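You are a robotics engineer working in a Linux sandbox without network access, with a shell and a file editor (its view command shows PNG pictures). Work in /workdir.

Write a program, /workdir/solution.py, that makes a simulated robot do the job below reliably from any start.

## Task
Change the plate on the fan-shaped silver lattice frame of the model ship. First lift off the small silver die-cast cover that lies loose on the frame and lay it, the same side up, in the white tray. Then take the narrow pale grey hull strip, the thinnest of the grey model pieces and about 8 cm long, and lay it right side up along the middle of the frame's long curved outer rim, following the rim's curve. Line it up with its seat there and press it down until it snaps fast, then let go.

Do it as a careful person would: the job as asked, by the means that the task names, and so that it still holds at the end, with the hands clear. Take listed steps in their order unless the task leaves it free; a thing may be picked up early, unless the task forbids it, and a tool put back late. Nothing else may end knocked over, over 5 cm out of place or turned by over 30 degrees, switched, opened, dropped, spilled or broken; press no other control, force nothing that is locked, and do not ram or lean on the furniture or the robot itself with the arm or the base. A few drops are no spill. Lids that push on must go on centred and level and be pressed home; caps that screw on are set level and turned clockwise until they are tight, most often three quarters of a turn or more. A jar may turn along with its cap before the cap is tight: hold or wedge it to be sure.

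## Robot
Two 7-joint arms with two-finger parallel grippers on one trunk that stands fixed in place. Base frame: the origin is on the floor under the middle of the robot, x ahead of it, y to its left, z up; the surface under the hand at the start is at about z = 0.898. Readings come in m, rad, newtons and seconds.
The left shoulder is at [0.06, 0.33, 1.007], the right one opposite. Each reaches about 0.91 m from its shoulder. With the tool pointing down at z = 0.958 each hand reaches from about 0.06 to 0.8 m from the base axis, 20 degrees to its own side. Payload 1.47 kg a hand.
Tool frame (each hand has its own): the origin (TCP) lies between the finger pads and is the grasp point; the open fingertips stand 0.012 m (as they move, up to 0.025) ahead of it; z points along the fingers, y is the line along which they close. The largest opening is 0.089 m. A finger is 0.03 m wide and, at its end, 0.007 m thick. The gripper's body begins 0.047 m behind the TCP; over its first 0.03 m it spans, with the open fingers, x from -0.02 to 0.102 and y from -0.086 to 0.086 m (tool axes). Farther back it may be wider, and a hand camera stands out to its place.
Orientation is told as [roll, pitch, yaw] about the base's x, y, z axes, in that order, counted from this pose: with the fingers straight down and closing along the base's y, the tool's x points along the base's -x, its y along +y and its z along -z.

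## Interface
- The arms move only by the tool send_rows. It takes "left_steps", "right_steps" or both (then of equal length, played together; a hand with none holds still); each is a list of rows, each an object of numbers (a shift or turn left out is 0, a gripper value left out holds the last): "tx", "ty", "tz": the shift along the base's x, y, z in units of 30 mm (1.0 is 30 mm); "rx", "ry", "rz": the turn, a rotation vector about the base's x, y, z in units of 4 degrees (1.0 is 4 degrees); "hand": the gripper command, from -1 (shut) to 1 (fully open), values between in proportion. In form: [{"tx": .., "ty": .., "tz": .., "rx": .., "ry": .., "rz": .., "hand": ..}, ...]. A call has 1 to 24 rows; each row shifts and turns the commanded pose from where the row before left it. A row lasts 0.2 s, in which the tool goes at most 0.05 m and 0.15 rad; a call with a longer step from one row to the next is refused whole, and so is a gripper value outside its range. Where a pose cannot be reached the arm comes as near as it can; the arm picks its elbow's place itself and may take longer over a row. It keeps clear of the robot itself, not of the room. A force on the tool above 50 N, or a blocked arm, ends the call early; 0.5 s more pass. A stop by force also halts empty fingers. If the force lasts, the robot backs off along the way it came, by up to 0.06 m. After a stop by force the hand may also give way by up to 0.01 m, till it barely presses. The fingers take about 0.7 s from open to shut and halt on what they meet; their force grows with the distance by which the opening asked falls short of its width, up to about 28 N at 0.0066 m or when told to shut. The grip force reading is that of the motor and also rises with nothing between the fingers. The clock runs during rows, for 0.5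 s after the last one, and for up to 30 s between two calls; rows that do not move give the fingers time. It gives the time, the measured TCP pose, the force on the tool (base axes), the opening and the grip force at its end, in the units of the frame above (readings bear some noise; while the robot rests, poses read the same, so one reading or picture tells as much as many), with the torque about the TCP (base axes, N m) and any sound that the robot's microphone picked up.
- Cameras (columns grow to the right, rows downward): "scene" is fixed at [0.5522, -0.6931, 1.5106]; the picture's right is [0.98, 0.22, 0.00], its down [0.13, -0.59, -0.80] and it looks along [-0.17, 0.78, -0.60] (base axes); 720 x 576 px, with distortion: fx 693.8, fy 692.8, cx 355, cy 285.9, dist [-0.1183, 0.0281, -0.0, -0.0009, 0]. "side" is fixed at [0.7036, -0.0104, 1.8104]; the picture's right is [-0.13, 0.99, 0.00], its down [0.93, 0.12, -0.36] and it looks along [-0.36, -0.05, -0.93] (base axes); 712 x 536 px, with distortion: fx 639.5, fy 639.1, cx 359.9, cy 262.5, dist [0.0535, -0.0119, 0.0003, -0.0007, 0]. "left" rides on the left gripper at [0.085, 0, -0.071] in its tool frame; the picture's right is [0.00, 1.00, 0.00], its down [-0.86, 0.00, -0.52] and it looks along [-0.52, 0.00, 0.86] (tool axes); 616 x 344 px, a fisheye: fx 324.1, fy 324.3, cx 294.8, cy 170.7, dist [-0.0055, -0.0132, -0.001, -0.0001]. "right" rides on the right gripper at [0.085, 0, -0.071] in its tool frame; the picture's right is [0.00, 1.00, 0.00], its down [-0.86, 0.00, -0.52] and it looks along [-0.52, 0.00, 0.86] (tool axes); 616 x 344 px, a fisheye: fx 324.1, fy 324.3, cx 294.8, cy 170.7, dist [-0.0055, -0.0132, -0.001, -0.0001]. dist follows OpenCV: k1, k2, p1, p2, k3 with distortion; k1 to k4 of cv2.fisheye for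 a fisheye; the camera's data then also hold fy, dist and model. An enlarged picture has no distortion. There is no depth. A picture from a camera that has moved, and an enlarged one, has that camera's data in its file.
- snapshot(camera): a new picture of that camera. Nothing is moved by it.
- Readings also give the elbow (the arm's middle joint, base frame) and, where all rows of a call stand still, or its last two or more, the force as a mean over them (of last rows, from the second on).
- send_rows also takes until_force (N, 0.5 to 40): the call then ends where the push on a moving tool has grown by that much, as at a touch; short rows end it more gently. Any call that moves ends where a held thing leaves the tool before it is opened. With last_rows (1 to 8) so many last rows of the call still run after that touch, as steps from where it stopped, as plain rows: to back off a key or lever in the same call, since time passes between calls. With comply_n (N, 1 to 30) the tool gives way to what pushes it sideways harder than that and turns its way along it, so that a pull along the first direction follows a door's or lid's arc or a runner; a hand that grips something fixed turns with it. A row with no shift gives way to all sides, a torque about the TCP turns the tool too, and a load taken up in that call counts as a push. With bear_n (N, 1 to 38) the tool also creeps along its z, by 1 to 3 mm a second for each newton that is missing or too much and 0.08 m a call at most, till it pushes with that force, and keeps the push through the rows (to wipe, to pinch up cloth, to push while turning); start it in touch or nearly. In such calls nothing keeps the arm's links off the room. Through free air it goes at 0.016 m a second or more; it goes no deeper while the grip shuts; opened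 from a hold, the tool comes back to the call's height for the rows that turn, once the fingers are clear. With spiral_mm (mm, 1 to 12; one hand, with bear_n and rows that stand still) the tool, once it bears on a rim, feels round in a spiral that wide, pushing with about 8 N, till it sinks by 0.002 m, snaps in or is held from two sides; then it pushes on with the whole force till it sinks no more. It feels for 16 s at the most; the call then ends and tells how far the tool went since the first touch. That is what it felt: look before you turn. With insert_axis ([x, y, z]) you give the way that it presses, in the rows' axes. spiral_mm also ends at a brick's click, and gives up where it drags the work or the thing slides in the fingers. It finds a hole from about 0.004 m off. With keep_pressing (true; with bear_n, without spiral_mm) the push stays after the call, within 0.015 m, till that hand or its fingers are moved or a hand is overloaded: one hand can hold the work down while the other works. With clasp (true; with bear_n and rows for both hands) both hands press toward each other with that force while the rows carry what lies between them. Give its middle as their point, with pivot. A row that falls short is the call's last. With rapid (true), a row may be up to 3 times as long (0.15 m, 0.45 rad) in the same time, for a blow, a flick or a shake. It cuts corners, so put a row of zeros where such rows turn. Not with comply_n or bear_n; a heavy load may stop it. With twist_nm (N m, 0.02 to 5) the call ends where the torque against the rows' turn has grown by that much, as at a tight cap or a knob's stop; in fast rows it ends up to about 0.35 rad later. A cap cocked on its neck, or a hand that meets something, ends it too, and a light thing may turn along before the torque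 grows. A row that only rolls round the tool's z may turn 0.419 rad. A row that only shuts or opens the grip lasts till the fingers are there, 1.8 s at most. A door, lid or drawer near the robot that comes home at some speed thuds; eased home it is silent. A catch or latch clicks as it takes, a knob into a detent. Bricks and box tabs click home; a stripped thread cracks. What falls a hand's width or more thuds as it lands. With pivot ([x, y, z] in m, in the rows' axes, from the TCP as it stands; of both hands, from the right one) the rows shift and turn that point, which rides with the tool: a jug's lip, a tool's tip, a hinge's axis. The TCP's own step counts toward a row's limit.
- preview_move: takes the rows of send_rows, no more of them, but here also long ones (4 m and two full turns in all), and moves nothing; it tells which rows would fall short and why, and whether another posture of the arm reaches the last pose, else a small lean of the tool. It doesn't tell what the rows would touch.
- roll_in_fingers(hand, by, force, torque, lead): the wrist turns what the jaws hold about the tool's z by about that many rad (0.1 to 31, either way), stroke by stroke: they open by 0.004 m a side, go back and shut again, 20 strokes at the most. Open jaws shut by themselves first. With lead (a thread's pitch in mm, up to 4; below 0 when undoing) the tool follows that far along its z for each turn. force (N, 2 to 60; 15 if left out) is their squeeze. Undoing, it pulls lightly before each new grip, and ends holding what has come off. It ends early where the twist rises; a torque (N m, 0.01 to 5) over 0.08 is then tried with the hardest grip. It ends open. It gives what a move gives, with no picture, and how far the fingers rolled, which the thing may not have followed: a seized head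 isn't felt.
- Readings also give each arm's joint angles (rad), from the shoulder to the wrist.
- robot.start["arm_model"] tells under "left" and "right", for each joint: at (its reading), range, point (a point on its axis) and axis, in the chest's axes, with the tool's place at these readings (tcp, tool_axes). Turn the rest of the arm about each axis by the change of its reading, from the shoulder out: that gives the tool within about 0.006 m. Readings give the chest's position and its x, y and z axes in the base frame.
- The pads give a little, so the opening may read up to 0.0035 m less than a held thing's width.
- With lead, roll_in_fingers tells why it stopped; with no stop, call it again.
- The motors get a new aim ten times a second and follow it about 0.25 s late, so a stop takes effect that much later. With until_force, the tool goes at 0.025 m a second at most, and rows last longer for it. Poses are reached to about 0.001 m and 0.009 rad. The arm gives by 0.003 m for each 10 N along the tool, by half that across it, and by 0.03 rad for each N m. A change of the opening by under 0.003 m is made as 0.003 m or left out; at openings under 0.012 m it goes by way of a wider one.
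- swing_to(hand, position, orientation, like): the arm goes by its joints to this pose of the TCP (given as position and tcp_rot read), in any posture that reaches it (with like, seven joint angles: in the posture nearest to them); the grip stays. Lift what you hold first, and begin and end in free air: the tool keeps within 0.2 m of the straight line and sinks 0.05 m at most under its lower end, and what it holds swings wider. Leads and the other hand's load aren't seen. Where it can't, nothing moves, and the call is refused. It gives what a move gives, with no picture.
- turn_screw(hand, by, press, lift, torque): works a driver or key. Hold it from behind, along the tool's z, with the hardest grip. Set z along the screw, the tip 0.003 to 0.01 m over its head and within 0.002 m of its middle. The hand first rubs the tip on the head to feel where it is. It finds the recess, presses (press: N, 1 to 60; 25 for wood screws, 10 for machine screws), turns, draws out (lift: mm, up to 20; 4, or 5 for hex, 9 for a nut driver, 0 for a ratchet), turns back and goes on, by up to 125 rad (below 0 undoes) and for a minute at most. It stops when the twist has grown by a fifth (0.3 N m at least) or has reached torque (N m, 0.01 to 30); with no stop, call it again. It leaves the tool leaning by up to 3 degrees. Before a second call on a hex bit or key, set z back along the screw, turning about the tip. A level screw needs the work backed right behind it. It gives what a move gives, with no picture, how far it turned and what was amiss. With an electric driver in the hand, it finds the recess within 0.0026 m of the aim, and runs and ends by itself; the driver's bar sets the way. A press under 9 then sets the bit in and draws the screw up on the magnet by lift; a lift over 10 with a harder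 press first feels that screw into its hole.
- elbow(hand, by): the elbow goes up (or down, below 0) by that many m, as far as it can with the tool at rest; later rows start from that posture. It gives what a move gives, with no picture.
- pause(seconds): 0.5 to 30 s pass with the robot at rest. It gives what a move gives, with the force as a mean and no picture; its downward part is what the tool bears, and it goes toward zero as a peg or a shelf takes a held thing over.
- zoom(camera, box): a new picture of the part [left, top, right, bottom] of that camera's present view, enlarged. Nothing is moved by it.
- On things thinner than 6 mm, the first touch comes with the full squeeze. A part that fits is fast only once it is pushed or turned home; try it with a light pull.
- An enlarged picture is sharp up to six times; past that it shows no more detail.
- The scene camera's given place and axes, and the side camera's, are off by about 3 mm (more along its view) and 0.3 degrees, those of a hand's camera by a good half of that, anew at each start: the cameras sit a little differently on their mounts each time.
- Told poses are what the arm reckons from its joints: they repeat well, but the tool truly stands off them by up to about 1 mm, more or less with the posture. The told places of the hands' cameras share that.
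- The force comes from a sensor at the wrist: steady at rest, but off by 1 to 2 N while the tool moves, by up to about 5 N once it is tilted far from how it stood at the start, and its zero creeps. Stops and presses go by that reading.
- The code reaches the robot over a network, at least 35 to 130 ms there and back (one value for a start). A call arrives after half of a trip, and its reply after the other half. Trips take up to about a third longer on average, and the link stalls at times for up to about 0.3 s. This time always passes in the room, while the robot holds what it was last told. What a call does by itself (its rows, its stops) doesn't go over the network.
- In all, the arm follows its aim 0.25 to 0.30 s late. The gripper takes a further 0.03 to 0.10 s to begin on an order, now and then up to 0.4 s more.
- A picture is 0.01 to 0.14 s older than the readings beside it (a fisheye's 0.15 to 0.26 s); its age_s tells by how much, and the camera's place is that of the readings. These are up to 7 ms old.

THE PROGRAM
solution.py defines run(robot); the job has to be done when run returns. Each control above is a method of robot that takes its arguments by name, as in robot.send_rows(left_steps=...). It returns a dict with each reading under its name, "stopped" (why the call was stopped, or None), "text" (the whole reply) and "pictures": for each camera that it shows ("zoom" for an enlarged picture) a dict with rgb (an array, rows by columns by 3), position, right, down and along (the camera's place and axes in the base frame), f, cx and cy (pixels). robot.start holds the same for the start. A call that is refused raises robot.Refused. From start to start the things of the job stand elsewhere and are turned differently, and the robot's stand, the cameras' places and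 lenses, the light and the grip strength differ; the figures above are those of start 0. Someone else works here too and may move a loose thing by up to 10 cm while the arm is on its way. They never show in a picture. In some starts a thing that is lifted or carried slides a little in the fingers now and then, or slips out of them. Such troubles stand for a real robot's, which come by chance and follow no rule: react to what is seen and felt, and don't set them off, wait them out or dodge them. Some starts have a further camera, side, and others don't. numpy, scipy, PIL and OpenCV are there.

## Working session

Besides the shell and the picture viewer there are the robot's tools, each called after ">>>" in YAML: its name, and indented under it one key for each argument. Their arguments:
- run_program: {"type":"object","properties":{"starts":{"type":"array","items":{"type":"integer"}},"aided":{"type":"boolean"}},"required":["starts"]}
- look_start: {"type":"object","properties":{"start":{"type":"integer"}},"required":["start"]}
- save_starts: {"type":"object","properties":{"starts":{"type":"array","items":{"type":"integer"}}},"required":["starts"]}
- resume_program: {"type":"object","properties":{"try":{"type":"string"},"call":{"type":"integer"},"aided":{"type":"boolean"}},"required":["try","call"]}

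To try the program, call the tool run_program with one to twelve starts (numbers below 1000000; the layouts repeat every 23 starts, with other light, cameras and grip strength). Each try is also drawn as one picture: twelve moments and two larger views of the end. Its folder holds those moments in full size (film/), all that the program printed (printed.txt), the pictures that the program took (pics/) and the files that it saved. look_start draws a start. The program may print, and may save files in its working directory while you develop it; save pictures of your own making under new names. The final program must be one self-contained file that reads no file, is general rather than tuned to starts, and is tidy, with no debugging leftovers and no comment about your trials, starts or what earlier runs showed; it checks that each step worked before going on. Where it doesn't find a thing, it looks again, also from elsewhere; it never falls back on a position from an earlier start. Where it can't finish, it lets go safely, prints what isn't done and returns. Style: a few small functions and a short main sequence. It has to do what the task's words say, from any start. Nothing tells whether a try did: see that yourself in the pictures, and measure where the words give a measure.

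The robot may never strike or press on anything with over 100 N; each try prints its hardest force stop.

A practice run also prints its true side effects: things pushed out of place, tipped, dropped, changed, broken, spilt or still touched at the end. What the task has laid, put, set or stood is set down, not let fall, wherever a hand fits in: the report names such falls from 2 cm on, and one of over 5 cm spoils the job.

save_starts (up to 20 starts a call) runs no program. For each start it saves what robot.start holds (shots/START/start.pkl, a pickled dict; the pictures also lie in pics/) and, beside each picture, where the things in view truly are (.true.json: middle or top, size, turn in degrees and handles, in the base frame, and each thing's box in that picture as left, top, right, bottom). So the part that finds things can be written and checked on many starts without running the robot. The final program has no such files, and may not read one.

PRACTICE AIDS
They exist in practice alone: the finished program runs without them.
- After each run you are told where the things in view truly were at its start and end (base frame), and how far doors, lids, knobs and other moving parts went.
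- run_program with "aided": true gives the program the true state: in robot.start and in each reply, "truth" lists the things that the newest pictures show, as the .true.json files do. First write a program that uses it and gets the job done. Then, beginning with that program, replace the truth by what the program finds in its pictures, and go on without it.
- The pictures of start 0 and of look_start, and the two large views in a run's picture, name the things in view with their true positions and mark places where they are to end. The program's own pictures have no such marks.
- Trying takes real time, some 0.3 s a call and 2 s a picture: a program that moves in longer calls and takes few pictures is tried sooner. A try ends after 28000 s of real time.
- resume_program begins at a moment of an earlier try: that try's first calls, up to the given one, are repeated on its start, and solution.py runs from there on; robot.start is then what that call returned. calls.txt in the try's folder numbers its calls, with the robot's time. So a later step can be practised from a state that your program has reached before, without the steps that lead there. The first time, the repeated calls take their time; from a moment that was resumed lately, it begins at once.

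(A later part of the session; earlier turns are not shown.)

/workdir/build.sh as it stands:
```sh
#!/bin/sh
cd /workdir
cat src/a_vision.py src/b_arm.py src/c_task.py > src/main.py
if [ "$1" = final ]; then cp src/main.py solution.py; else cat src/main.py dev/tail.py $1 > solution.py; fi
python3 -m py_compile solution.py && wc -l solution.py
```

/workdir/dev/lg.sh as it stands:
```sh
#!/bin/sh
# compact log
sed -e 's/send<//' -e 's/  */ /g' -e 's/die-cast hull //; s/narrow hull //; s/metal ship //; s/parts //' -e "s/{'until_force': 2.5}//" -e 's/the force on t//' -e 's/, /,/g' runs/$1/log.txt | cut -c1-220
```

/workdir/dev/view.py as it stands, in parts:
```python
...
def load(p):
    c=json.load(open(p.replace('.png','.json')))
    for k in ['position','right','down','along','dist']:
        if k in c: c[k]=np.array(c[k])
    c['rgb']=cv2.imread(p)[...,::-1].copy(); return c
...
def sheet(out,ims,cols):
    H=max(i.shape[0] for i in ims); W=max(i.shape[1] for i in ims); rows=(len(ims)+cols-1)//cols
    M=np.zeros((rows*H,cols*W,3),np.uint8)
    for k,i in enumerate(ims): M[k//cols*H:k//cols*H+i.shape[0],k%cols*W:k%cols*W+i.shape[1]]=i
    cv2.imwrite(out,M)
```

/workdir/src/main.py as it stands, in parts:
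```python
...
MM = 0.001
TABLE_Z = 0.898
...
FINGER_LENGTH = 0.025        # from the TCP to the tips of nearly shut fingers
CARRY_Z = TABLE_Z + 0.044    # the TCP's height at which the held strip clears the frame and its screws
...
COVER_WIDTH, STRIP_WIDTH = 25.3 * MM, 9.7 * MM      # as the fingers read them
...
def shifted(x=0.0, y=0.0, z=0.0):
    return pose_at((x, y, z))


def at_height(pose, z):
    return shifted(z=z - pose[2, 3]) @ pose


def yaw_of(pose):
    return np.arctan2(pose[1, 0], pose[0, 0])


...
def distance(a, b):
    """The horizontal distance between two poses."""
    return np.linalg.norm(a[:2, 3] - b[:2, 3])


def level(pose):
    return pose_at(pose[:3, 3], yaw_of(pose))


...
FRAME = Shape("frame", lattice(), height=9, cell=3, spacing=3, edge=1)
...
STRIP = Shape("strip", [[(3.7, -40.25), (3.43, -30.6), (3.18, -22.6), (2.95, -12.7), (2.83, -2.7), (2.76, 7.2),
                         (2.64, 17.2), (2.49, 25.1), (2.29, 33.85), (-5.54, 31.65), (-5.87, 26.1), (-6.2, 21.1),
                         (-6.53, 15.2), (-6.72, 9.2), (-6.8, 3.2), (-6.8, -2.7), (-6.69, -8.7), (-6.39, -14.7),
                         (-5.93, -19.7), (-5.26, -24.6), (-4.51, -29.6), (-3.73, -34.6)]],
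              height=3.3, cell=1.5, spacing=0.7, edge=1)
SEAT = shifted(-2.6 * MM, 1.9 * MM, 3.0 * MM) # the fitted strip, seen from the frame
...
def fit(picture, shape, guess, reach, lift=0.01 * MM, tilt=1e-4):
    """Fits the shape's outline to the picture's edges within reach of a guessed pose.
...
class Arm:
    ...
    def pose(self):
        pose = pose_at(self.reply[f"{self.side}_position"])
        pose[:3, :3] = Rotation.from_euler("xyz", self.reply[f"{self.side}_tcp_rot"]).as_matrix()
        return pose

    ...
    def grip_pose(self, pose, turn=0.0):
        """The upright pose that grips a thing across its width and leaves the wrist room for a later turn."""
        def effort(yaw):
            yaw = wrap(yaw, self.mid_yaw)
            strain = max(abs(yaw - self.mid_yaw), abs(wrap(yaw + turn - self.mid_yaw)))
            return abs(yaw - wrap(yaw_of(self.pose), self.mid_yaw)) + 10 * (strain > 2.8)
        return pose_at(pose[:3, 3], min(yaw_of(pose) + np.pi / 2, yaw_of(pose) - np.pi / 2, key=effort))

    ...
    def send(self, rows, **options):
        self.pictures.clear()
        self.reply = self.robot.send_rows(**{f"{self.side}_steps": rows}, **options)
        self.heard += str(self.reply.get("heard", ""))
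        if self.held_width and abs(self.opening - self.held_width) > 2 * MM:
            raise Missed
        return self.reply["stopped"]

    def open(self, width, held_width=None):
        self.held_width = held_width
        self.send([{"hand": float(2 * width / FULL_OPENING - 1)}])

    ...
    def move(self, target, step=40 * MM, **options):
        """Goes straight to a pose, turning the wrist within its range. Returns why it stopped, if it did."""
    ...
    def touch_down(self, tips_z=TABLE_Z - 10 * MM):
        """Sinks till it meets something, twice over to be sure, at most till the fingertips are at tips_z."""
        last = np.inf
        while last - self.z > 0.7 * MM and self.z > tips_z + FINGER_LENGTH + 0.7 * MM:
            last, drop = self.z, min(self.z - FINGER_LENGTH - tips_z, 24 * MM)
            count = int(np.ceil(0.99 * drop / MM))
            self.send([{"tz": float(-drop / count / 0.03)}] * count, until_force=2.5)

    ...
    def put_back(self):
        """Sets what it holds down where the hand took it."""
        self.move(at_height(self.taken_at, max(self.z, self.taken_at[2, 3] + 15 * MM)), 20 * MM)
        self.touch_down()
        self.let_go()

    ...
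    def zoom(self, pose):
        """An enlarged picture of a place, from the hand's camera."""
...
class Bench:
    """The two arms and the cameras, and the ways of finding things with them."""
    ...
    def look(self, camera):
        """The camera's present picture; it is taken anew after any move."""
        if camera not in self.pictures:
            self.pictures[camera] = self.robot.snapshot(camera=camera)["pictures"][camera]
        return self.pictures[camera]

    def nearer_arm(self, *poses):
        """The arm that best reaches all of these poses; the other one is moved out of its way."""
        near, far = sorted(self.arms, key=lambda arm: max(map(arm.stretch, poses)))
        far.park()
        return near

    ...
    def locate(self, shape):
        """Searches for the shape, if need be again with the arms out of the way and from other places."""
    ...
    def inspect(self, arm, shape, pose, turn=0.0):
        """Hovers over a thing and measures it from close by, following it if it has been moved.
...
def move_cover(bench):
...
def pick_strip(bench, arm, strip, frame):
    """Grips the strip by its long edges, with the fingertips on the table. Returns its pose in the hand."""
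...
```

```bash
cd /workdir && cat > dev/x_grip.py <<'E'

def _run(robot):
    bench=Bench(robot)
    strip = bench.locate(STRIP)
    arm = bench.nearer_arm(strip)
    for lift,squeeze in ((1.0,3.7),(1.0,9.7),(2.0,3.7),(1.5,9.7),(0,9.7),(1.5,3.7)):
        print('=== lift',lift,'squeeze',squeeze)
        arm.open(20 * MM)
        strip = bench.inspect(arm, STRIP, strip)
        if strip is None: return
        hand = arm.grip_pose(strip @ shifted(x=-2 * MM))
        arm.move(at_height(hand, TABLE_Z + FINGER_LENGTH + 8 * MM), 10 * MM)
        arm.touch_down()
        z0=arm.z
        for k in range(4):
            if arm.z<z0+(lift-0.35)*MM: arm.send([{"tz": float((z0+lift*MM-arm.z)/0.03)}])
        arm.open(STRIP_WIDTH-squeeze*MM)
        print('grip height %.1f'%((arm.z-z0)*1000))
        arm.send([{"tz":2/30}]*3)
        arm.zoom(arm.pose@shifted(z=-0.022))
        arm.touch_down()
        print('touch height %.1f'%((arm.z-z0)*1000))
        for f in (8,14,14,20,26):
            arm.send([{}]*4,bear_n=f)
            print('   force',f,'height %.1f'%((arm.z-z0)*1000))
        arm.open(20*MM)
        arm.send([{"tz":5/30}]*4)
E
./build.sh dev/x_grip.py
```

```text
698 solution.py
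```

>>> run_program:
  starts: [1]
  aided: true

```text
start 1: the program ran to its end; ended at 161 s after 119 calls; force stops 0; side effects: spine strip tipped; picture: runs/024_start1/film.png
truly, at the start (base frame, m): die-cast hull cover middle [0.513, -0.051, 0.912], turned -90.0 degrees; parts tray top [0.72, 0.0, 0.903], turned -90.0 degrees; metal ship frame middle [0.482, -0.05, 0.903], turned -90.0 degrees; narrow hull strip middle [0.449, 0.198, 0.899], turned -90.0 degrees; starboard frame screw middle [0.401, -0.094, 0.913], turned to -0.0 degrees (shut 0.0, open 3240.0); phone middle [0.695, 0.293, 0.906], turned -96.0 degrees; tweezers middle [0.696, 0.13, 0.905], turned -21.0 degrees; tweezers leg middle [0.691, 0.138, 0.905], turned to -0.0 degrees (shut 0.0, open 5.0); strip of black tape middle [0.649, -0.161, 0.9], turned -90.0 degrees; cable clip middle [0.657, 0.405, 0.906], turned -62.0 degrees; remote number 9 key middle [0.751, 0.21, 0.917], slid to -0.0 (shut 0.0, open 0.001); remote number 8 key middle [0.754, 0.22, 0.917], slid to -0.0 (shut 0.0, open 0.001); remote number 7 key middle [0.757, 0.231, 0.917], slid to -0.0 (shut 0.0, open 0.001); remote number 6 key middle [0.761, 0.207, 0.917], slid to -0.0 (shut 0.0, open 0.001); remote number 5 key middle [0.764, 0.217, 0.917], slid to -0.0 (shut 0.0, open 0.001); remote number 4 key middle [0.767, 0.227, 0.917], slid to -0.0 (shut 0.0, open 0.001)
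truly, at the end (base frame, m): die-cast hull cover middle [0.513, -0.051, 0.912], turned -90.0 degrees; parts tray top [0.72, 0.0, 0.903], turned -90.0 degrees; metal ship frame middle [0.482, -0.05, 0.903], turned -90.0 degrees; narrow hull strip middle [0.455, 0.192, 0.899], turned -68.0 degrees; tweezers middle [0.696, 0.13, 0.905], turned -21.0 degrees; tweezers leg middle [0.691, 0.138, 0.905], turned to -0.0 degrees (shut 0.0, open 5.0); phone middle [0.695, 0.293, 0.906], turned -96.0 degrees; starboard frame screw middle [0.401, -0.094, 0.913], turned to -0.0 degrees (shut 0.0, open 3240.0); cable clip middle [0.657, 0.405, 0.906], turned -62.0 degrees; remote number 9 key middle [0.751, 0.21, 0.917], slid to -0.0 (shut 0.0, open 0.001); remote number 8 key middle [0.754, 0.22, 0.917], slid to -0.0 (shut 0.0, open 0.001); remote number 7 key middle [0.757, 0.231, 0.917], slid to -0.0 (shut 0.0, open 0.001); remote number 6 key middle [0.761, 0.207, 0.917], slid to -0.0 (shut 0.0, open 0.001); remote number 5 key middle [0.764, 0.217, 0.917], slid to -0.0 (shut 0.0, open 0.001); measuring cup middle [0.764, 0.16, 0.916], turned -90.0 degrees; remote number 4 key middle [0.767, 0.227, 0.917], slid to -0.0 (shut 0.0, open 0.001)
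truly, parts that move: starboard frame screw turns from 0 (shut) to 3240 (open) degrees: -0 at the start, -0 to -0 on the way, -0 at the end; tweezers leg turns from 0 (shut) to 5 (open) degrees: -0 at the start, -0 to -0 on the way, -0 at the end; remote number 9 key slides from 0 (shut) to 1 (open) mm: -0 at the start, -0 to -0 on the way, -0 at the end; remote number 8 key slides from 0 (shut) to 1 (open) mm: -0 at the start, -0 to -0 on the way, -0 at the end; remote number 7 key slides from 0 (shut) to 1 (open) mm: -0 at the start, -0 to -0 on the way, -0 at the end; remote number 6 key slides from 0 (shut) to 1 (open) mm: -0 at the start, -0 to -0 on the way, -0 at the end; remote number 5 key slides from 0 (shut) to 1 (open) mm: -0 at the start, -0 to -0 on the way, -0 at the end; remote number 4 key slides from 0 (shut) to 1 (open) mm: -0 at the start, -0 to -0 on the way, -0 at the end
slips 3
```

```bash
cd /workdir && dev/lg.sh 024_start1 | awk '/===/{f=1} f' | grep -v -E "L move|find strip|zoom|touch_down" | sed -e 's/p=\[[^]]*\] //; s/rot=\[[^]]*\] //' | cut -c1-120
```

```text
=== lift 1.0 squeeze 3.7
 2 10.1 L open n=1 F=[0.3,-0.2,0.2] op=19.7 g=0 
 8 19.3 L _run n=1 F=[0.3,-0.5,-0.2] op=19.7 g=0 
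 9 20.5 L open n=1 F=[-0.1,0.1,0.1] op=9.2 g=18 
 TRUE strip ([0.448,0.198,0.9],-90.0,12)
grip height 1.4
 10 21.8 L _run n=3 F=[-0.3,-0.1,-0.2] op=9.2 g=18 
 TRUE strip ([0.448,0.198,0.905],-90.0,12)
 TRUE strip ([0.448,0.198,0.9],-90.0,12)
touch height 1.3
 14 27.2 L _run n=4 {'bear_n': 8} F=[-0.8,0.3,2.2] op=5.4 g=0 STOP the held thing left the tool; the commanded pose is n
 TRUE strip ([0.454,0.198,0.899],-90.0,2)
 force 8 height 2.6
 15 28.6 L _run n=4 {'bear_n': 14} F=[0.1,2.2,14.5] op=6.8 g=2 
 TRUE strip ([0.454,0.198,0.899],-90.0,0)
 force 14 height 1.4
 16 30.0 L _run n=4 {'bear_n': 14} F=[0.6,1.8,12.7] op=6.8 g=1 
 force 14 height 1.4
 17 31.6 L _run n=4 {'bear_n': 20} F=[-2.2,3.0,19.3] op=0.0 g=0 
 force 20 height 1.6
 18 33.1 L _run n=4 {'bear_n': 26} F=[-5.4,4.6,25.9] op=0.0 g=2 
 force 26 height 1.5
 19 35.2 L open n=1 F=[-0.4,-0.1,-0.1] op=20.4 g=0 
 TRUE strip ([0.454,0.198,0.899],-91.0,0)
 20 36.6 L _run n=4 F=[0.1,-0.6,0.0] op=20.4 g=0 
=== lift 1.0 squeeze 9.7
 21 37.4 L open n=1 F=[0.1,-0.5,0.0] op=20.4 g=0 
 28 45.3 L _run n=1 F=[0.2,-0.4,0.3] op=20.4 g=0 
 29 46.4 L open n=1 F=[0.0,-0.4,2.4] op=0.0 g=23 STOP the held thing left the tool; the commanded pose is now the measur
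 TRUE strip ([0.459,0.197,0.899],-92.0,0)
grip height 1.6
 30 47.6 L _run n=3 F=[0.4,0.0,0.1] op=0.0 g=23 
touch height 2.0
 34 52.6 L _run n=4 {'bear_n': 8} F=[-1.8,0.8,8.0] op=0.0 g=23 
 force 8 height 1.7
 35 54.0 L _run n=4 {'bear_n': 14} F=[-4.3,2.1,14.8] op=0.0 g=22 
 force 14 height 1.5
 36 55.4 L _run n=4 {'bear_n': 14} F=[-4.5,2.0,14.7] op=0.0 g=23 
 force 14 height 1.5
 37 56.8 L _run n=4 {'bear_n': 20} F=[-6.6,2.9,19.3] op=0.0 g=23 
 force 20 height 1.1
 38 58.2 L _run n=4 {'bear_n': 26} F=[-9.7,4.4,25.7] op=0.0 g=23 
 force 26 height 1.1
 39 60.1 L open n=1 F=[0.5,-0.5,1.1] op=20.1 g=0 
 TRUE strip ([0.463,0.196,0.9],-91.0,34)
 40 61.5 L _run n=4 F=[0.7,-0.4,-0.2] op=20.1 g=0 
 TRUE strip ([0.459,0.197,0.899],-91.0,0)
=== lift 2.0 squeeze 3.7
 41 62.4 L open n=1 F=[0.5,-0.3,-0.2] op=20.1 g=0 
 48 70.4 L _run n=1 F=[0.8,-0.3,0.2] op=20.1 g=0 
 49 72.0 L open n=1 F=[0.1,-0.3,0.4] op=6.1 g=0 STOP the held thing left the tool; the commanded pose is now the measure
 TRUE strip ([0.464,0.197,0.899],-89.0,1)
grip height 2.2
 50 73.3 L _run n=3 F=[0.4,-0.3,-0.1] op=6.1 g=0 
 TRUE strip ([0.464,0.197,0.899],-89.0,0)
 TRUE strip ([0.464,0.197,0.899],-89.0,2)
 TRUE strip ([0.464,0.196,0.899],-89.0,1)
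touch height 2.3
 54 78.2 L _run n=4 {'bear_n': 8} F=[0.4,1.3,7.3] op=6.1 g=0 
 TRUE strip ([0.464,0.196,0.899],-89.0,0)
 force 8 height 1.9
 55 79.6 L _run n=4 {'bear_n': 14} F=[0.9,2.0,13.9] op=6.8 g=1 
 force 14 height 1.2
 56 81.0 L _run n=4 {'bear_n': 14} F=[0.9,2.0,13.2] op=6.8 g=1 
 force 14 height 1.2
 57 82.5 L _run n=4 {'bear_n': 20} F=[-1.1,2.2,19.0] op=0.0 g=15 
 force 20 height 1.6
 58 83.9 L _run n=4 {'bear_n': 26} F=[-3.6,2.9,23.9] op=0.0 g=15 
 force 26 height 1.5
 59 85.8 L open n=1 F=[0.0,0.0,0.0] op=20.1 g=0 
 TRUE strip ([0.465,0.196,0.899],-90.0,0)
 60 87.2 L _run n=4 F=[0.0,-0.4,0.0] op=20.1 g=0 
 TRUE strip ([0.463,0.197,0.899],-92.0,0)
=== lift 1.5 squeeze 9.7
 61 88.0 L open n=1 F=[0.0,-0.4,-0.3] op=20.1 g=0 
 68 96.0 L _run n=1 F=[0.4,-0.2,0.3] op=20.1 g=0 
 69 97.0 L open n=1 F=[1.2,0.1,4.2] op=2.7 g=24 
 TRUE strip ([0.463,0.197,0.902],-92.0,102)
grip height 4.1
 70 98.2 L _run n=3 F=[0.2,0.0,0.0] op=2.7 g=25 
 TRUE strip ([0.46,0.197,0.905],-92.0,100)
 TRUE strip ([0.461,0.197,0.902],-92.0,101)
touch height 4.3
 74 102.8 L _run n=4 {'bear_n': 8} F=[-1.7,0.9,8.0] op=2.7 g=24 
 TRUE strip ([0.461,0.197,0.902],-92.0,102)
 force 8 height 4.2
 75 104.2 L _run n=4 {'bear_n': 14} F=[-3.7,2.0,13.5] op=2.7 g=25 
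 TRUE strip ([0.462,0.197,0.902],-92.0,105)
 force 14 height 4.1
 76 105.6 L _run n=4 {'bear_n': 14} F=[-3.3,1.9,13.4] op=2.7 g=25 
 force 14 height 4.1
 77 107.0 L _run n=4 {'bear_n': 20} F=[-4.5,2.5,19.5] op=2.7 g=24 
 TRUE strip ([0.462,0.197,0.902],-92.0,106)
 force 20 height 4.1
 78 108.4 L _run n=4 {'bear_n': 26} F=[-6.8,5.0,25.4] op=3.1 g=25 
 TRUE strip ([0.463,0.196,0.902],-92.0,109)
 force 26 height 3.9
 79 110.4 L open n=1 F=[0.3,-0.1,-0.1] op=20.1 g=0 
 TRUE strip ([0.474,0.197,0.899],-87.0,178)
 80 111.8 L _run n=4 F=[0.1,0.0,-0.3] op=20.1 g=0 
 TRUE strip ([0.459,0.194,0.899],-77.0,178)
=== lift 0 squeeze 9.7
 81 112.6 L open n=1 F=[0.2,0.0,-0.1] op=20.1 g=0 
 88 120.7 L open n=1 F=[-0.1,-0.1,-0.2] op=8.5 g=28 
 TRUE strip ([0.457,0.194,0.899],-78.0,178)
grip height 0.0
 89 121.9 L _run n=3 F=[0.0,0.1,-0.3] op=7.5 g=28 
 TRUE strip ([0.457,0.194,0.905],-75.0,177)
 TRUE strip ([0.457,0.194,0.9],-75.0,177)
 TRUE strip ([0.457,0.194,0.899],-75.0,178)
touch height 0.6
 93 126.7 L _run n=4 {'bear_n': 8} F=[-1.1,2.6,9.2] op=6.5 g=27 
 TRUE strip ([0.458,0.194,0.899],-74.0,177)
 force 8 height 0.7
 94 128.1 L _run n=4 {'bear_n': 14} F=[-3.5,3.9,15.0] op=6.5 g=27 
 TRUE strip ([0.458,0.194,0.899],-74.0,179)
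 force 14 height 0.6
 95 129.5 L _run n=4 {'bear_n': 14} F=[-4.1,3.9,15.2] op=6.5 g=27 
 TRUE strip ([0.458,0.193,0.899],-74.0,179)
 force 14 height 0.6
 96 130.9 L _run n=4 {'bear_n': 20} F=[-3.1,3.7,18.4] op=6.5 g=27 
 TRUE strip ([0.458,0.193,0.899],-74.0,180)
 force 20 height 0.4
 97 132.4 L _run n=4 {'bear_n': 26} F=[-6.6,5.4,26.7] op=6.5 g=27 
 TRUE strip ([0.458,0.193,0.899],-73.0,179)
 force 26 height 0.3
 98 133.9 L open n=1 F=[-0.3,0.0,0.3] op=20.1 g=0 
 TRUE strip ([0.457,0.193,0.899],-72.0,178)
 99 135.3 L _run n=4 F=[0.0,-0.3,-0.3] op=20.1 g=0 
=== lift 1.5 squeeze 3.7
100 136.2 L open n=1 F=[0.1,-0.3,-0.2] op=20.1 g=0 
107 144.0 L _run n=1 F=[0.3,-0.2,-0.1] op=20.1 g=0 
108 145.0 L open n=1 F=[0.1,0.0,-0.1] op=6.1 g=0 
 TRUE strip ([0.455,0.192,0.899],-69.0,177)
grip height 1.3
109 146.2 L _run n=3 F=[0.6,0.3,0.0] op=6.1 g=0 
 TRUE strip ([0.454,0.192,0.899],-69.0,178)
touch height 0.9
113 151.6 L _run n=4 {'bear_n': 8} F=[-1.6,0.4,8.9] op=6.5 g=1 
 TRUE strip ([0.455,0.192,0.899],-69.0,179)
 force 8 height 0.6
114 153.0 L _run n=4 {'bear_n': 14} F=[-3.7,1.5,13.4] op=6.5 g=1 
 force 14 height 0.4
115 154.4 L _run n=4 {'bear_n': 14} F=[-3.6,1.4,13.5] op=6.5 g=1 
 force 14 height 0.4
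116 155.8 L _run n=4 {'bear_n': 20} F=[-6.2,2.6,20.1] op=6.5 g=2 
 force 20 height 0.5
117 157.2 L _run n=4 {'bear_n': 26} F=[-8.8,3.6,25.9] op=6.8 g=2 
 force 26 height 0.5
118 159.2 L open n=1 F=[0.3,0.0,-0.3] op=20.1 g=0 
 TRUE strip ([0.455,0.192,0.899],-68.0,178)
119 160.6 L _run n=4 F=[0.7,0.2,0.1] op=20.1 g=0 
```

```bash
cd /workdir && cat > dev/x_trials.py <<'E'

def _lift(arm,z):
    for _ in range(4):
        if arm.z<z-1*MM: arm.send([{'tz':float((z-arm.z)/0.03/2)}]*2)
def _run(robot):
    import pickle
    bench=Bench(robot); rng=np.random.default_rng(int(robot.start['left_position'][0]*1e4))
    move_cover(bench)
    strip, frame = bench.locate(STRIP), bench.locate(FRAME)
    arm = bench.nearer_arm(strip, frame)
    data=[]
    def slim(p): return {k:v for k,v in p.items() if k!='grey'}
    try:
      for trial in range(7):
        print('=== trial',trial)
        held=pick_strip(bench, arm, strip, frame); grasp=arm.pose; arm.heard=''; strip=arm.pose@held
        for attempt in range(4):
            for _ in range(3):
                view = level(frame @ shifted(x=-27 * MM) @ SEAT @ np.linalg.inv(held))
                _lift(arm,CARRY_Z); arm.move(at_height(view, CARRY_Z), 20 * MM)
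                wide=bench.look(arm.side)
                seen, share = fit(wide, FRAME, frame, 20 * MM, lift=4 * MM, tilt=0.005)
                ok=distance(seen,frame)<4*MM; frame=seen
                if ok: break
            picture = arm.zoom(arm.pose @ held); sight=arm.pose
            fr, _ = fit(picture, FRAME, seen, 1.5 * MM, lift=0.1 * MM, tilt=0.001)
            st, share = fit(picture, STRIP, at_height(arm.pose @ held,fr[2,3]-5.7*MM+arm.z-grasp[2,3]), 6 * MM, lift=0.1 * MM, tilt=0.003)
            held=np.linalg.inv(arm.pose)@st
            goal=level(fr@SEAT@np.linalg.inv(held))
            goal=shifted(*rng.uniform(-0.6,0.6,2)*MM)@goal
            arm.move(at_height(goal,grasp[2,3]+15*MM),10*MM)
            arm.send([{'tz':-1/30}]*8,until_force=2.5)
            touch=arm.pose
            if touch[2,3]-grasp[2,3]>11.8*MM:
                arm.send([{'tz':-1/30}]*4,until_force=2.5); touch=arm.pose
            close=arm.zoom(arm.pose@held)
            arm.send([{}]*3,bear_n=14)
            d=dict(trial=trial,attempt=attempt,side=arm.side,grasp=grasp,wide=slim(wide),zoom=slim(picture),close=slim(close),sight=sight,seen=seen,fr=fr,held=held,touch=touch,pressed=arm.pose,force=arm.reply[arm.side+'_contact_force'],torque=arm.reply[arm.side+'_ft_torque'],snap=arm.snapped)
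            data.append(d)
            if arm.snapped:
                d['after']=slim(arm.zoom(arm.pose@held))
                for k in range(3):
                    if arm.snapped: arm.send([{}]*2,bear_n=8,spiral_mm=3)
                if arm.snapped: print('NO POP'); return
                break
        _lift(arm,CARRY_Z)
        arm.put_back()
    except Missed: print('MISSED')
    finally:
        pickle.dump(data,open('trials.pkl','wb'))
E
./build.sh dev/x_trials.py
```

```text
721 solution.py
```

>>> run_program:
  starts: [1,4]
  aided: true

```text
start 1: the program ran to its end; ended at 166 s after 110 calls; force stops 0; side effects: spine strip tipped; ship frame was pushed out of place; picture: runs/025_start1/film.png
truly, at the start (base frame, m): die-cast hull cover middle [0.513, -0.051, 0.912], turned -90.0 degrees; parts tray top [0.72, 0.0, 0.903], turned -90.0 degrees; metal ship frame middle [0.482, -0.05, 0.903], turned -90.0 degrees; narrow hull strip middle [0.449, 0.198, 0.899], turned -90.0 degrees; starboard frame screw middle [0.401, -0.094, 0.913], turned to -0.0 degrees (shut 0.0, open 3240.0); phone middle [0.695, 0.293, 0.906], turned -96.0 degrees; tweezers middle [0.696, 0.13, 0.905], turned -21.0 degrees; tweezers leg middle [0.691, 0.138, 0.905], turned to -0.0 degrees (shut 0.0, open 5.0); strip of black tape middle [0.649, -0.161, 0.9], turned -90.0 degrees; cable clip middle [0.657, 0.405, 0.906], turned -62.0 degrees; remote number 9 key middle [0.751, 0.21, 0.917], slid to -0.0 (shut 0.0, open 0.001); remote number 8 key middle [0.754, 0.22, 0.917], slid to -0.0 (shut 0.0, open 0.001); remote number 7 key middle [0.757, 0.231, 0.917], slid to -0.0 (shut 0.0, open 0.001); remote number 6 key middle [0.761, 0.207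, 0.917], slid to -0.0 (shut 0.0, open 0.001); remote number 5 key middle [0.764, 0.217, 0.917], slid to -0.0 (shut 0.0, open 0.001); remote number 4 key middle [0.767, 0.227, 0.917], slid to -0.0 (shut 0.0, open 0.001)
truly, at the end (base frame, m): die-cast hull cover middle [0.721, -0.002, 0.909], turned 90.0 degrees; parts tray top [0.72, 0.0, 0.903], turned -90.0 degrees; metal ship frame middle [0.36, 0.198, 0.903], turned -89.0 degrees; narrow hull strip middle [0.463, 0.173, 0.899], turned -82.0 degrees; tweezers middle [0.696, 0.13, 0.905], turned -21.0 degrees; tweezers leg middle [0.691, 0.138, 0.905], turned to -0.0 degrees (shut 0.0, open 5.0); starboard frame screw middle [0.28, 0.153, 0.913], turned to 0.0 degrees (shut 0.0, open 3240.0); parts tray middle [0.72, 0.0, 0.91], turned -90.0 degrees; port frame screw middle [0.279, 0.242, 0.913], turned to 0.0 degrees (shut 0.0, open 3240.0); measuring cup middle [0.764, 0.16, 0.916], turned -90.0 degrees; remote number 9 key middle [0.751, 0.21, 0.917], slid to -0.0 (shut 0.0, open 0.001); phone middle [0.695, 0.293, 0.906], turned -96.0 degrees; remote number 8 key middle [0.754, 0.22, 0.917], slid to -0.0 (shut 0.0, open 0.001); wooden stick middle [0.773, 0.177, 0.911], turned 141.0 degrees; remote number 6 key middle [0.761, 0.207, 0.917], slid to -0.0 (shut 0.0, open 0.001); strip of black tape middle [0.649, -0.161, 0.9], turned -90.0 degrees
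truly, parts that move: starboard frame screw turns from 0 (shut) to 3240 (open) degrees: -0 at the start, -0 to -0 on the way, 0 at the end; tweezers leg turns from 0 (shut) to 5 (open) degrees: -0 at the start, -0 to -0 on the way, -0 at the end; remote number 9 key slides from 0 (shut) to 1 (open) mm: -0 at the start, -0 to -0 on the way, -0 at the end; remote number 8 key slides from 0 (shut) to 1 (open) mm: -0 at the start, -0 to -0 on the way, -0 at the end; remote number 7 key slides from 0 (shut) to 1 (open) mm: -0 at the start, -0 to -0 on the way, -0 at the end; remote number 6 key slides from 0 (shut) to 1 (open) mm: -0 at the start, -0 to -0 on the way, -0 at the end; remote number 5 key slides from 0 (shut) to 1 (open) mm: -0 at the start, -0 to -0 on the way, -0 at the end; remote number 4 key slides from 0 (shut) to 1 (open) mm: -0 at the start, -0 to -0 on the way, -0 at the end
slips 1

start 4: the program ran to its end; ended at 396 s after 290 calls; force stops 0; side effects: ship frame was pushed out of place; picture: runs/025_start4/film.png
truly, at the start (base frame, m): die-cast hull cover middle [0.421, -0.161, 0.912], turned -90.0 degrees; parts tray top [0.67, 0.0, 0.903], turned -90.0 degrees; metal ship frame middle [0.39, -0.16, 0.903], turned -90.0 degrees; narrow hull strip middle [0.399, 0.198, 0.899], turned -90.0 degrees; strip of black tape middle [0.599, -0.161, 0.9], turned -90.0 degrees; nipper handle middle [0.661, -0.177, 0.904], turned to -0.0 degrees (shut 0.0, open 16.0); tweezers middle [0.646, 0.13, 0.905], turned -21.0 degrees; tweezers leg middle [0.641, 0.138, 0.905], turned to -0.0 degrees (shut 0.0, open 5.0); computer mouse middle [0.661, -0.287, 0.918], turned -78.0 degrees; parts tray middle [0.67, 0.0, 0.91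], turned -90.0 degrees; sprue nippers middle [0.707, -0.18, 0.904], turned -106.0 degrees; phone middle [0.645, 0.293, 0.906], turned -96.0 degrees; remote number 9 key middle [0.701, 0.21, 0.917], slid to -0.0 (shut 0.0, open 0.001); measuring cup middle [0.714, 0.16, 0.916], turned -90.0 degrees; model holder stand middle [0.61, -0.442, 0.93], turned -90.0 degrees; remote number 8 key middle [0.704, 0.22, 0.917], slid to -0.0 (shut 0.0, open 0.001)
truly, at the end (base frame, m): die-cast hull cover middle [0.665, 0.002, 0.909], turned -92.0 degrees; parts tray top [0.67, 0.0, 0.903], turned -90.0 degrees; metal ship frame middle [0.302, 0.207, 0.903], turned -94.0 degrees; narrow hull strip middle [0.388, 0.199, 0.909], turned -93.0 degrees; port frame screw middle [0.225, 0.256, 0.913], turned to 0.0 degrees (shut 0.0, open 3240.0); port screw shank middle [0.225, 0.256, 0.911], slid to 0.0 (shut 0.0, open 0.004); starboard frame screw middle [0.219, 0.168, 0.913], turned to 0.0 degrees (shut 0.0, open 3240.0); tweezers middle [0.646, 0.13, 0.905], turned -21.0 degrees; tweezers leg middle [0.641, 0.138, 0.905], turned to -0.0 degrees (shut 0.0, open 5.0); phone middle [0.645, 0.293, 0.906], turned -96.0 degrees; cable clip middle [0.607, 0.405, 0.906], turned -62.0 degrees; remote number 9 key middle [0.701, 0.21, 0.917], slid to -0.0 (shut 0.0, open 0.001); remote number 8 key middle [0.704, 0.22, 0.917], slid to -0.0 (shut 0.0, open 0.001); remote number 7 key middle [0.707, 0.231, 0.917], slid to -0.0 (shut 0.0, open 0.001); remote number 6 key middle [0.711, 0.207, 0.917], slid to -0.0 (shut 0.0, open 0.001); remote number 5 key middle [0.714, 0.217, 0.917], slid to -0.0 (shut 0.0, open 0.001)
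truly, parts that move: nipper handle turns from 0 (shut) to 16 (open) degrees: -0 at the start, -0 to -0 on the way, -0 at the end; tweezers leg turns from 0 (shut) to 5 (open) degrees: -0 at the start, -0 to -0 on the way, -0 at the end; remote number 9 key slides from 0 (shut) to 1 (open) mm: -0 at the start, -0 to -0 on the way, -0 at the end; remote number 8 key slides from 0 (shut) to 1 (open) mm: -0 at the start, -0 to -0 on the way, -0 at the end; work light key slides from 0 (shut) to 1 (open) mm: -0 at the start, -0 to -0 on the way, -0 at the end; port frame screw turns from 0 (shut) to 3240 (open) degrees: -0 at the start, -0 to -0 on the way, 0 at the end; starboard frame screw turns from 0 (shut) to 3240 (open) degrees: -0 at the start, -0 to -0 on the way, 0 at the end; torch button slides from 0 (shut) to 2 (open) mm: -0 at the start, -0 to -0 on the way, -0 at the end
slips 1
```

```bash
cd /workdir && for s in 1 4; do dev/lg.sh 025_start$s | awk '/===/{f=1} f' | grep -E "===|bear_n|TRUE frame|heard|MISSED|NO POP|left the tool|_lift" | sed -e 's/rot=\[[^]]*\] //; s/; the commanded pose is now the measured one//; s/STOP it sank.*sides/SANK/' | cut -c1-200 | head -48; echo; done
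```

```text
=== trial 0
 52 89.4 L _lift n=2 p=[447.0,202.1,941.8] F=[0.1,-0.4,-0.3] op=9.5 g=18 
 55 94.0 L _lift n=2 p=[535.7,-52.9,943.0] F=[-0.2,0.0,0.1] op=9.5 g=16 
 62 99.4 L _run n=3 {'bear_n': 14} p=[568.1,-47.4,933.2] F=[-4.9,2.3,13.9] op=9.5 g=16 
 63 100.5 L _lift n=2 p=[568.1,-47.5,933.3] F=[-0.8,-0.3,2.0] op=9.5 g=16 
 64 101.5 L _lift n=2 p=[567.7,-47.3,940.8] F=[0.4,-0.5,0.0] op=9.5 g=15 
 65 102.5 L _lift n=2 p=[567.8,-47.6,941.8] F=[0.1,0.0,-0.3] op=9.5 g=16 
 TRUE frame ([0.483,-0.05,0.903],-90.0,0)
 72 108.3 L _run n=3 {'bear_n': 14} p=[568.7,-47.7,933.0] F=[-2.8,1.0,14.0] op=9.5 g=16 
 73 109.4 L _lift n=2 p=[568.8,-47.7,933.1] F=[-0.5,0.1,2.4] op=9.5 g=16 
 74 110.4 L _lift n=2 p=[568.3,-47.6,941.2] F=[0.4,-0.1,-0.1] op=9.5 g=16 
 81 116.4 L _run n=3 {'bear_n': 14} p=[569.2,-48.4,932.7] F=[-2.9,1.9,13.6] op=9.5 g=16 
 82 117.4 L _lift n=2 p=[569.0,-48.1,933.0] F=[0.9,-0.3,2.3] op=9.5 g=16 
 83 118.4 L _lift n=2 p=[569.5,-48.0,941.8] F=[0.3,0.1,-0.2] op=9.5 g=16 
 90 124.2 L _run n=3 {'bear_n': 14} p=[568.8,-48.5,931.7] F=[-4.5,1.5,13.5] op=9.5 g=16 {'heard': 'snap'}
 92 141.1 L _run n=2 {'bear_n': 8,'spiral_mm': 3} p=[564.8,-50.3,931.9] F=[0.0,-4.0,8.1] op=9.5 g=16 {'the left tool went since the first touch': [-0.0037,-0.0017,0.0004],'heard': 'pop'}
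 TRUE frame ([0.48,-0.051,0.903],-91.0,0)
 93 142.1 L _lift n=2 p=[564.4,-46.3,933.9] F=[0.5,0.5,-2.0] op=9.5 g=16 {'heard': 'snap'}
 TRUE frame ([0.479,-0.049,0.904],-90.0,0)
 94 143.1 L _lift n=2 p=[564.3,-46.6,942.3] F=[-0.4,-0.1,-3.1] op=9.5 g=15 
 TRUE frame ([0.479,-0.05,0.908],-90.0,3)
 TRUE frame ([0.362,0.197,0.907],-88.0,5)
 TRUE frame ([0.362,0.198,0.904],-89.0,0)
 TRUE frame ([0.361,0.198,0.903],-89.0,0)
=== trial 1
 TRUE frame ([0.36,0.198,0.903],-89.0,0)
109 163.9 L _lift n=2 p=[445.7,202.1,941.6] F=[0.3,0.2,-0.4] op=9.5 g=19 {'heard': 'pop'}
110 165.9 L move n=14 p=[487.9,92.4,941.6] F=[0.1,-0.3,0.0] op=6.5 g=0 STOP the held thing left the tool 
MISSED

=== trial 0
 43 67.2 R _lift n=2 p=[398.1,199.7,941.0] F=[-0.3,-0.4,0.5] op=9.7 g=18 
 44 68.2 R _lift n=2 p=[398.0,200.0,942.3] F=[-0.5,-0.2,0.2] op=9.7 g=18 
 TRUE frame ([0.391,-0.16,0.903],-90.0,0)
 53 78.3 R _run n=3 {'bear_n': 14} p=[476.4,-159.3,931.8] F=[-3.3,-2.2,11.6] op=9.7 g=18 {'heard': 'snap'}
 55 95.2 R _run n=2 {'bear_n': 8,'spiral_mm': 3} p=[476.1,-162.7,931.4] F=[4.2,-1.6,9.2] op=9.7 g=18 {'the right tool went since the first touch': [-0.0005,-0.0036,-0.0004],'heard': 'pop'}
 TRUE frame ([0.391,-0.162,0.903],-91.0,0)
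 56 96.2 R _lift n=2 p=[471.4,-162.3,936.2] F=[-0.3,-0.2,-0.1] op=9.7 g=19 
 TRUE frame ([0.387,-0.163,0.903],-90.0,0)
 57 97.2 R _lift n=2 p=[471.6,-162.4,942.1] F=[0.2,-0.4,0.1] op=9.7 g=18 
=== trial 1
 72 122.7 R _lift n=2 p=[396.9,198.5,941.2] F=[0.1,-0.4,0.1] op=9.7 g=19 
 TRUE frame ([0.387,-0.162,0.903],-90.0,0)
 81 132.8 R _run n=3 {'bear_n': 14} p=[473.3,-164.3,932.9] F=[-4.9,-3.0,13.7] op=9.7 g=19 
 82 133.8 R _lift n=2 p=[472.9,-164.3,934.6] F=[-0.4,0.0,-0.1] op=9.7 g=19 
 83 134.8 R _lift n=2 p=[472.5,-164.5,942.1] F=[0.2,-0.4,0.3] op=9.7 g=18 
 TRUE frame ([0.388,-0.162,0.903],-90.0,0)
 90 140.5 R _run n=3 {'bear_n': 14} p=[474.2,-162.9,932.6] F=[-4.5,-2.9,15.4] op=9.7 g=19 
 91 141.5 R _lift n=2 p=[473.2,-163.2,933.6] F=[0.2,-0.3,0.6] op=9.7 g=19 
 92 142.6 R _lift n=2 p=[473.1,-163.5,942.9] F=[-0.5,-0.4,0.7] op=9.7 g=19 
 99 148.4 R _run n=3 {'bear_n': 14} p=[474.5,-162.5,932.5] F=[-5.3,-3.1,13.9] op=9.7 g=20 
100 149.4 R _lift n=2 p=[474.2,-162.5,934.3] F=[-0.6,-0.7,0.4] op=9.7 g=19 
101 150.4 R _lift n=2 p=[474.3,-162.5,942.8] F=[-0.2,-0.2,0.2] op=9.7 g=19 
 TRUE frame ([0.389,-0.161,0.903],-90.0,0)
108 156.4 R _run n=3 {'bear_n': 14} p=[475.8,-162.1,932.3] F=[-4.0,-2.1,13.2] op=9.7 g=19 
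 TRUE frame ([0.39,-0.161,0.903],-89.0,0)
109 157.4 R _lift n=2 p=[475.1,-162.6,934.5] F=[-0.1,-0.4,0.5] op=9.7 g=19 
 TRUE frame ([0.39,-0.161,0.903],-90.0,0)
110 158.4 R _lift n=2 p=[474.9,-162.7,942.6] F=[-0.3,-0.4,0.1] op=9.7 g=19 
=== trial 2
125 185.2 R _lift n=2 p=[396.0,201.8,941.8] F=[-0.2,-0.5,0.0] op=9.7 g=19 
 TRUE frame ([0.39,-0.161,0.903],-89.0,0)
132 194.5 R _run n=3 {'bear_n': 14} p=[475.8,-160.5,932.8] F=[-4.3,-2.6,14.9] op=9.7 g=18 
133 195.5 R _lift n=2 p=[475.1,-161.0,933.8] F=[0.2,-0.5,0.5] op=9.7 g=20 
134 196.5 R _lift n=2 p=[475.6,-160.9,942.6] F=[-0.3,-0.7,0.6] op=9.7 g=19 
141 202.4 R _run n=3 {'bear_n': 14} p=[476.4,-160.4,932.6] F=[-4.8,-2.8,13.3] op=9.7 g=19 
142 203.4 R _lift n=2 p=[475.6,-160.7,934.2] F=[0.0,-0.8,0.4] op=9.7 g=19 
143 204.4 R _lift n=2 p=[475.4,-160.6,942.8] F=[0.2,-0.6,0.2] op=9.7 g=18 
 TRUE frame ([0.391,-0.161,0.903],-89.0,0)
150 210.3 R _run n=3 {'bear_n': 14} p=[477.4,-159.2,932.6] F=[-5.2,-2.8,14.6] op=9.7 g=19 
 TRUE frame ([0.391,-0.16,0.903],-89.0,0)
151 211.3 R _lift n=2 p=[476.6,-159.9,933.8] F=[0.4,0.0,0.7] op=9.7 g=19 
152 212.3 R _lift n=2 p=[476.8,-159.5,942.7] F=[0.2,-0.5,0.4] op=9.7 g=19 
159 218.1 R _run n=3 {'bear_n': 14} p=[477.6,-159.4,932.6] F=[-5.3,-2.7,13.5] op=9.7 g=19 
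 TRUE frame ([0.392,-0.16,0.903],-89.0,0)
160 219.1 R _lift n=2 p=[477.1,-159.7,933.8] F=[0.1,-0.4,0.7] op=9.7 g=18 
 TRUE frame ([0.392,-0.161,0.903],-89.0,0)
161 220.2 R _lift n=2 p=[477.2,-159.8,942.5] F=[0.4,-0.2,0.2] op=9.7 g=19 
```

```bash
cd /workdir && python3 - <<'E'
exec(open('dev/view.py').read())
import pickle
ims=[]
for run in ('025_start1','025_start4'):
    D=pickle.load(open(f'runs/{run}/trials.pkl','rb'))
    for d in D:
        f=level(d['fr']); a=np.linalg.inv(f)@d['touch']@d['held']; b=np.linalg.inv(f)@d['pressed']@d['held']
        print(run,d['trial'],d['attempt'],'touch %.2f %.2f yaw %.2f dz %.1f | pressed %.2f %.2f dz %.1f'%(*(a[:2,3]*1000),np.degrees(yaw_of(a)),1000*(d['touch'][2,3]-d['grasp'][2,3]),*(b[:2,3]*1000),1000*(d['pressed'][2,3]-d['grasp'][2,3])),'z',round(f[2,3]*1000,1),d['torque'],'SNAP' if d['snap'] else '')
    d=[d for d in D if d['snap']][0]
    ims+=[d[k]['rgb'][...,::-1] for k in ('zoom','close','after')]
sheet('m0.png',ims,3)
E
```

```text
025_start1 0 0 touch -1.88 1.84 yaw -0.30 dz 11.2 | pressed -1.60 1.62 dz 10.8 z 905.6 [0.04, 0.18, 0.01] 
025_start1 0 1 touch -1.57 1.39 yaw -0.37 dz 10.8 | pressed -1.46 1.31 dz 10.6 z 905.7 [0.08, 0.09, 0.01] 
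025_start1 0 2 touch -2.04 0.88 yaw 0.03 dz 10.8 | pressed -1.65 0.85 dz 10.3 z 905.8 [-0.02, 0.09, 0.0] 
025_start1 0 3 touch -2.87 1.54 yaw -0.28 dz 10.5 | pressed -2.54 1.32 dz 9.3 z 906.0 [0.06, 0.23, 0.01] SNAP
025_start4 0 0 touch -1.18 1.88 yaw 0.19 dz 10.7 | pressed -1.33 1.73 dz 9.3 z 905.0 [0.03, 0.06, 0.0] SNAP
025_start4 1 0 touch -2.13 1.97 yaw -0.20 dz 10.9 | pressed -1.56 2.30 dz 10.5 z 905.4 [-0.02, 0.14, 0.0] 
025_start4 1 1 touch -1.86 3.08 yaw 0.09 dz 10.6 | pressed -1.40 3.40 dz 10.2 z 905.5 [0.08, 0.13, 0.01] 
025_start4 1 2 touch -1.73 2.07 yaw -0.34 dz 10.6 | pressed -1.19 2.36 dz 10.1 z 905.6 [0.04, 0.12, 0.0] 
025_start4 1 3 touch -0.90 2.14 yaw 0.11 dz 10.4 | pressed -0.46 2.60 dz 9.9 z 905.7 [0.05, 0.1, -0.02] 
025_start4 2 0 touch -2.59 3.24 yaw -0.10 dz 10.8 | pressed -2.03 3.48 dz 10.5 z 906.5 [0.09, 0.09, 0.01] 
025_start4 2 1 touch -2.04 1.62 yaw -0.15 dz 10.8 | pressed -1.45 2.01 dz 10.3 z 905.7 [0.03, 0.11, 0.0] 
025_start4 2 2 touch -1.93 2.29 yaw 0.06 dz 10.7 | pressed -1.16 2.75 dz 10.3 z 906.1 [0.01, 0.12, -0.01] 
025_start4 2 3 touch -2.27 1.53 yaw -0.19 dz 10.8 | pressed -1.81 1.92 dz 10.3 z 905.7 [-0.03, 0.13, -0.01] 
025_start4 3 0 touch -2.49 1.27 yaw 0.13 dz 10.8 | pressed -1.63 1.90 dz 10.4 z 905.4 [-0.03, 0.14, 0.0] 
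025_start4 3 1 touch -1.98 1.38 yaw -0.20 dz 10.7 | pressed -1.74 1.40 dz 10.5 z 906.0 [0.02, 0.15, 0.02] 
025_start4 3 2 touch -2.08 1.88 yaw 0.18 dz 10.7 | pressed -1.49 2.02 dz 10.4 z 906.2 [0.05, 0.16, 0.01] 
025_start4 3 3 touch -1.54 1.45 yaw -0.05 dz 10.6 | pressed -1.30 1.60 dz 10.4 z 905.8 [-0.01, 0.16, -0.01] 
025_start4 4 0 touch -2.74 3.49 yaw 0.11 dz 10.9 | pressed -2.23 3.76 dz 10.6 z 905.7 [0.08, 0.12, 0.02] 
025_start4 4 1 touch -2.38 1.99 yaw -0.22 dz 10.9 | pressed -1.97 2.18 dz 10.7 z 905.2 [-0.04, 0.16, -0.02] 
025_start4 4 2 touch -1.75 1.32 yaw -0.23 dz 10.7 | pressed -1.28 1.58 dz 10.4 z 905.3 [0.0, 0.17, 0.0] 
025_start4 4 3 touch -2.34 2.02 yaw 0.32 dz 10.6 | pressed -1.53 2.33 dz 10.4 z 905.9 [-0.1, 0.05, -0.01] 
025_start4 5 0 touch -2.39 1.92 yaw 0.04 dz 10.8 | pressed -1.46 2.41 dz 9.3 z 905.7 [-0.02, 0.09, -0.01] SNAP
```

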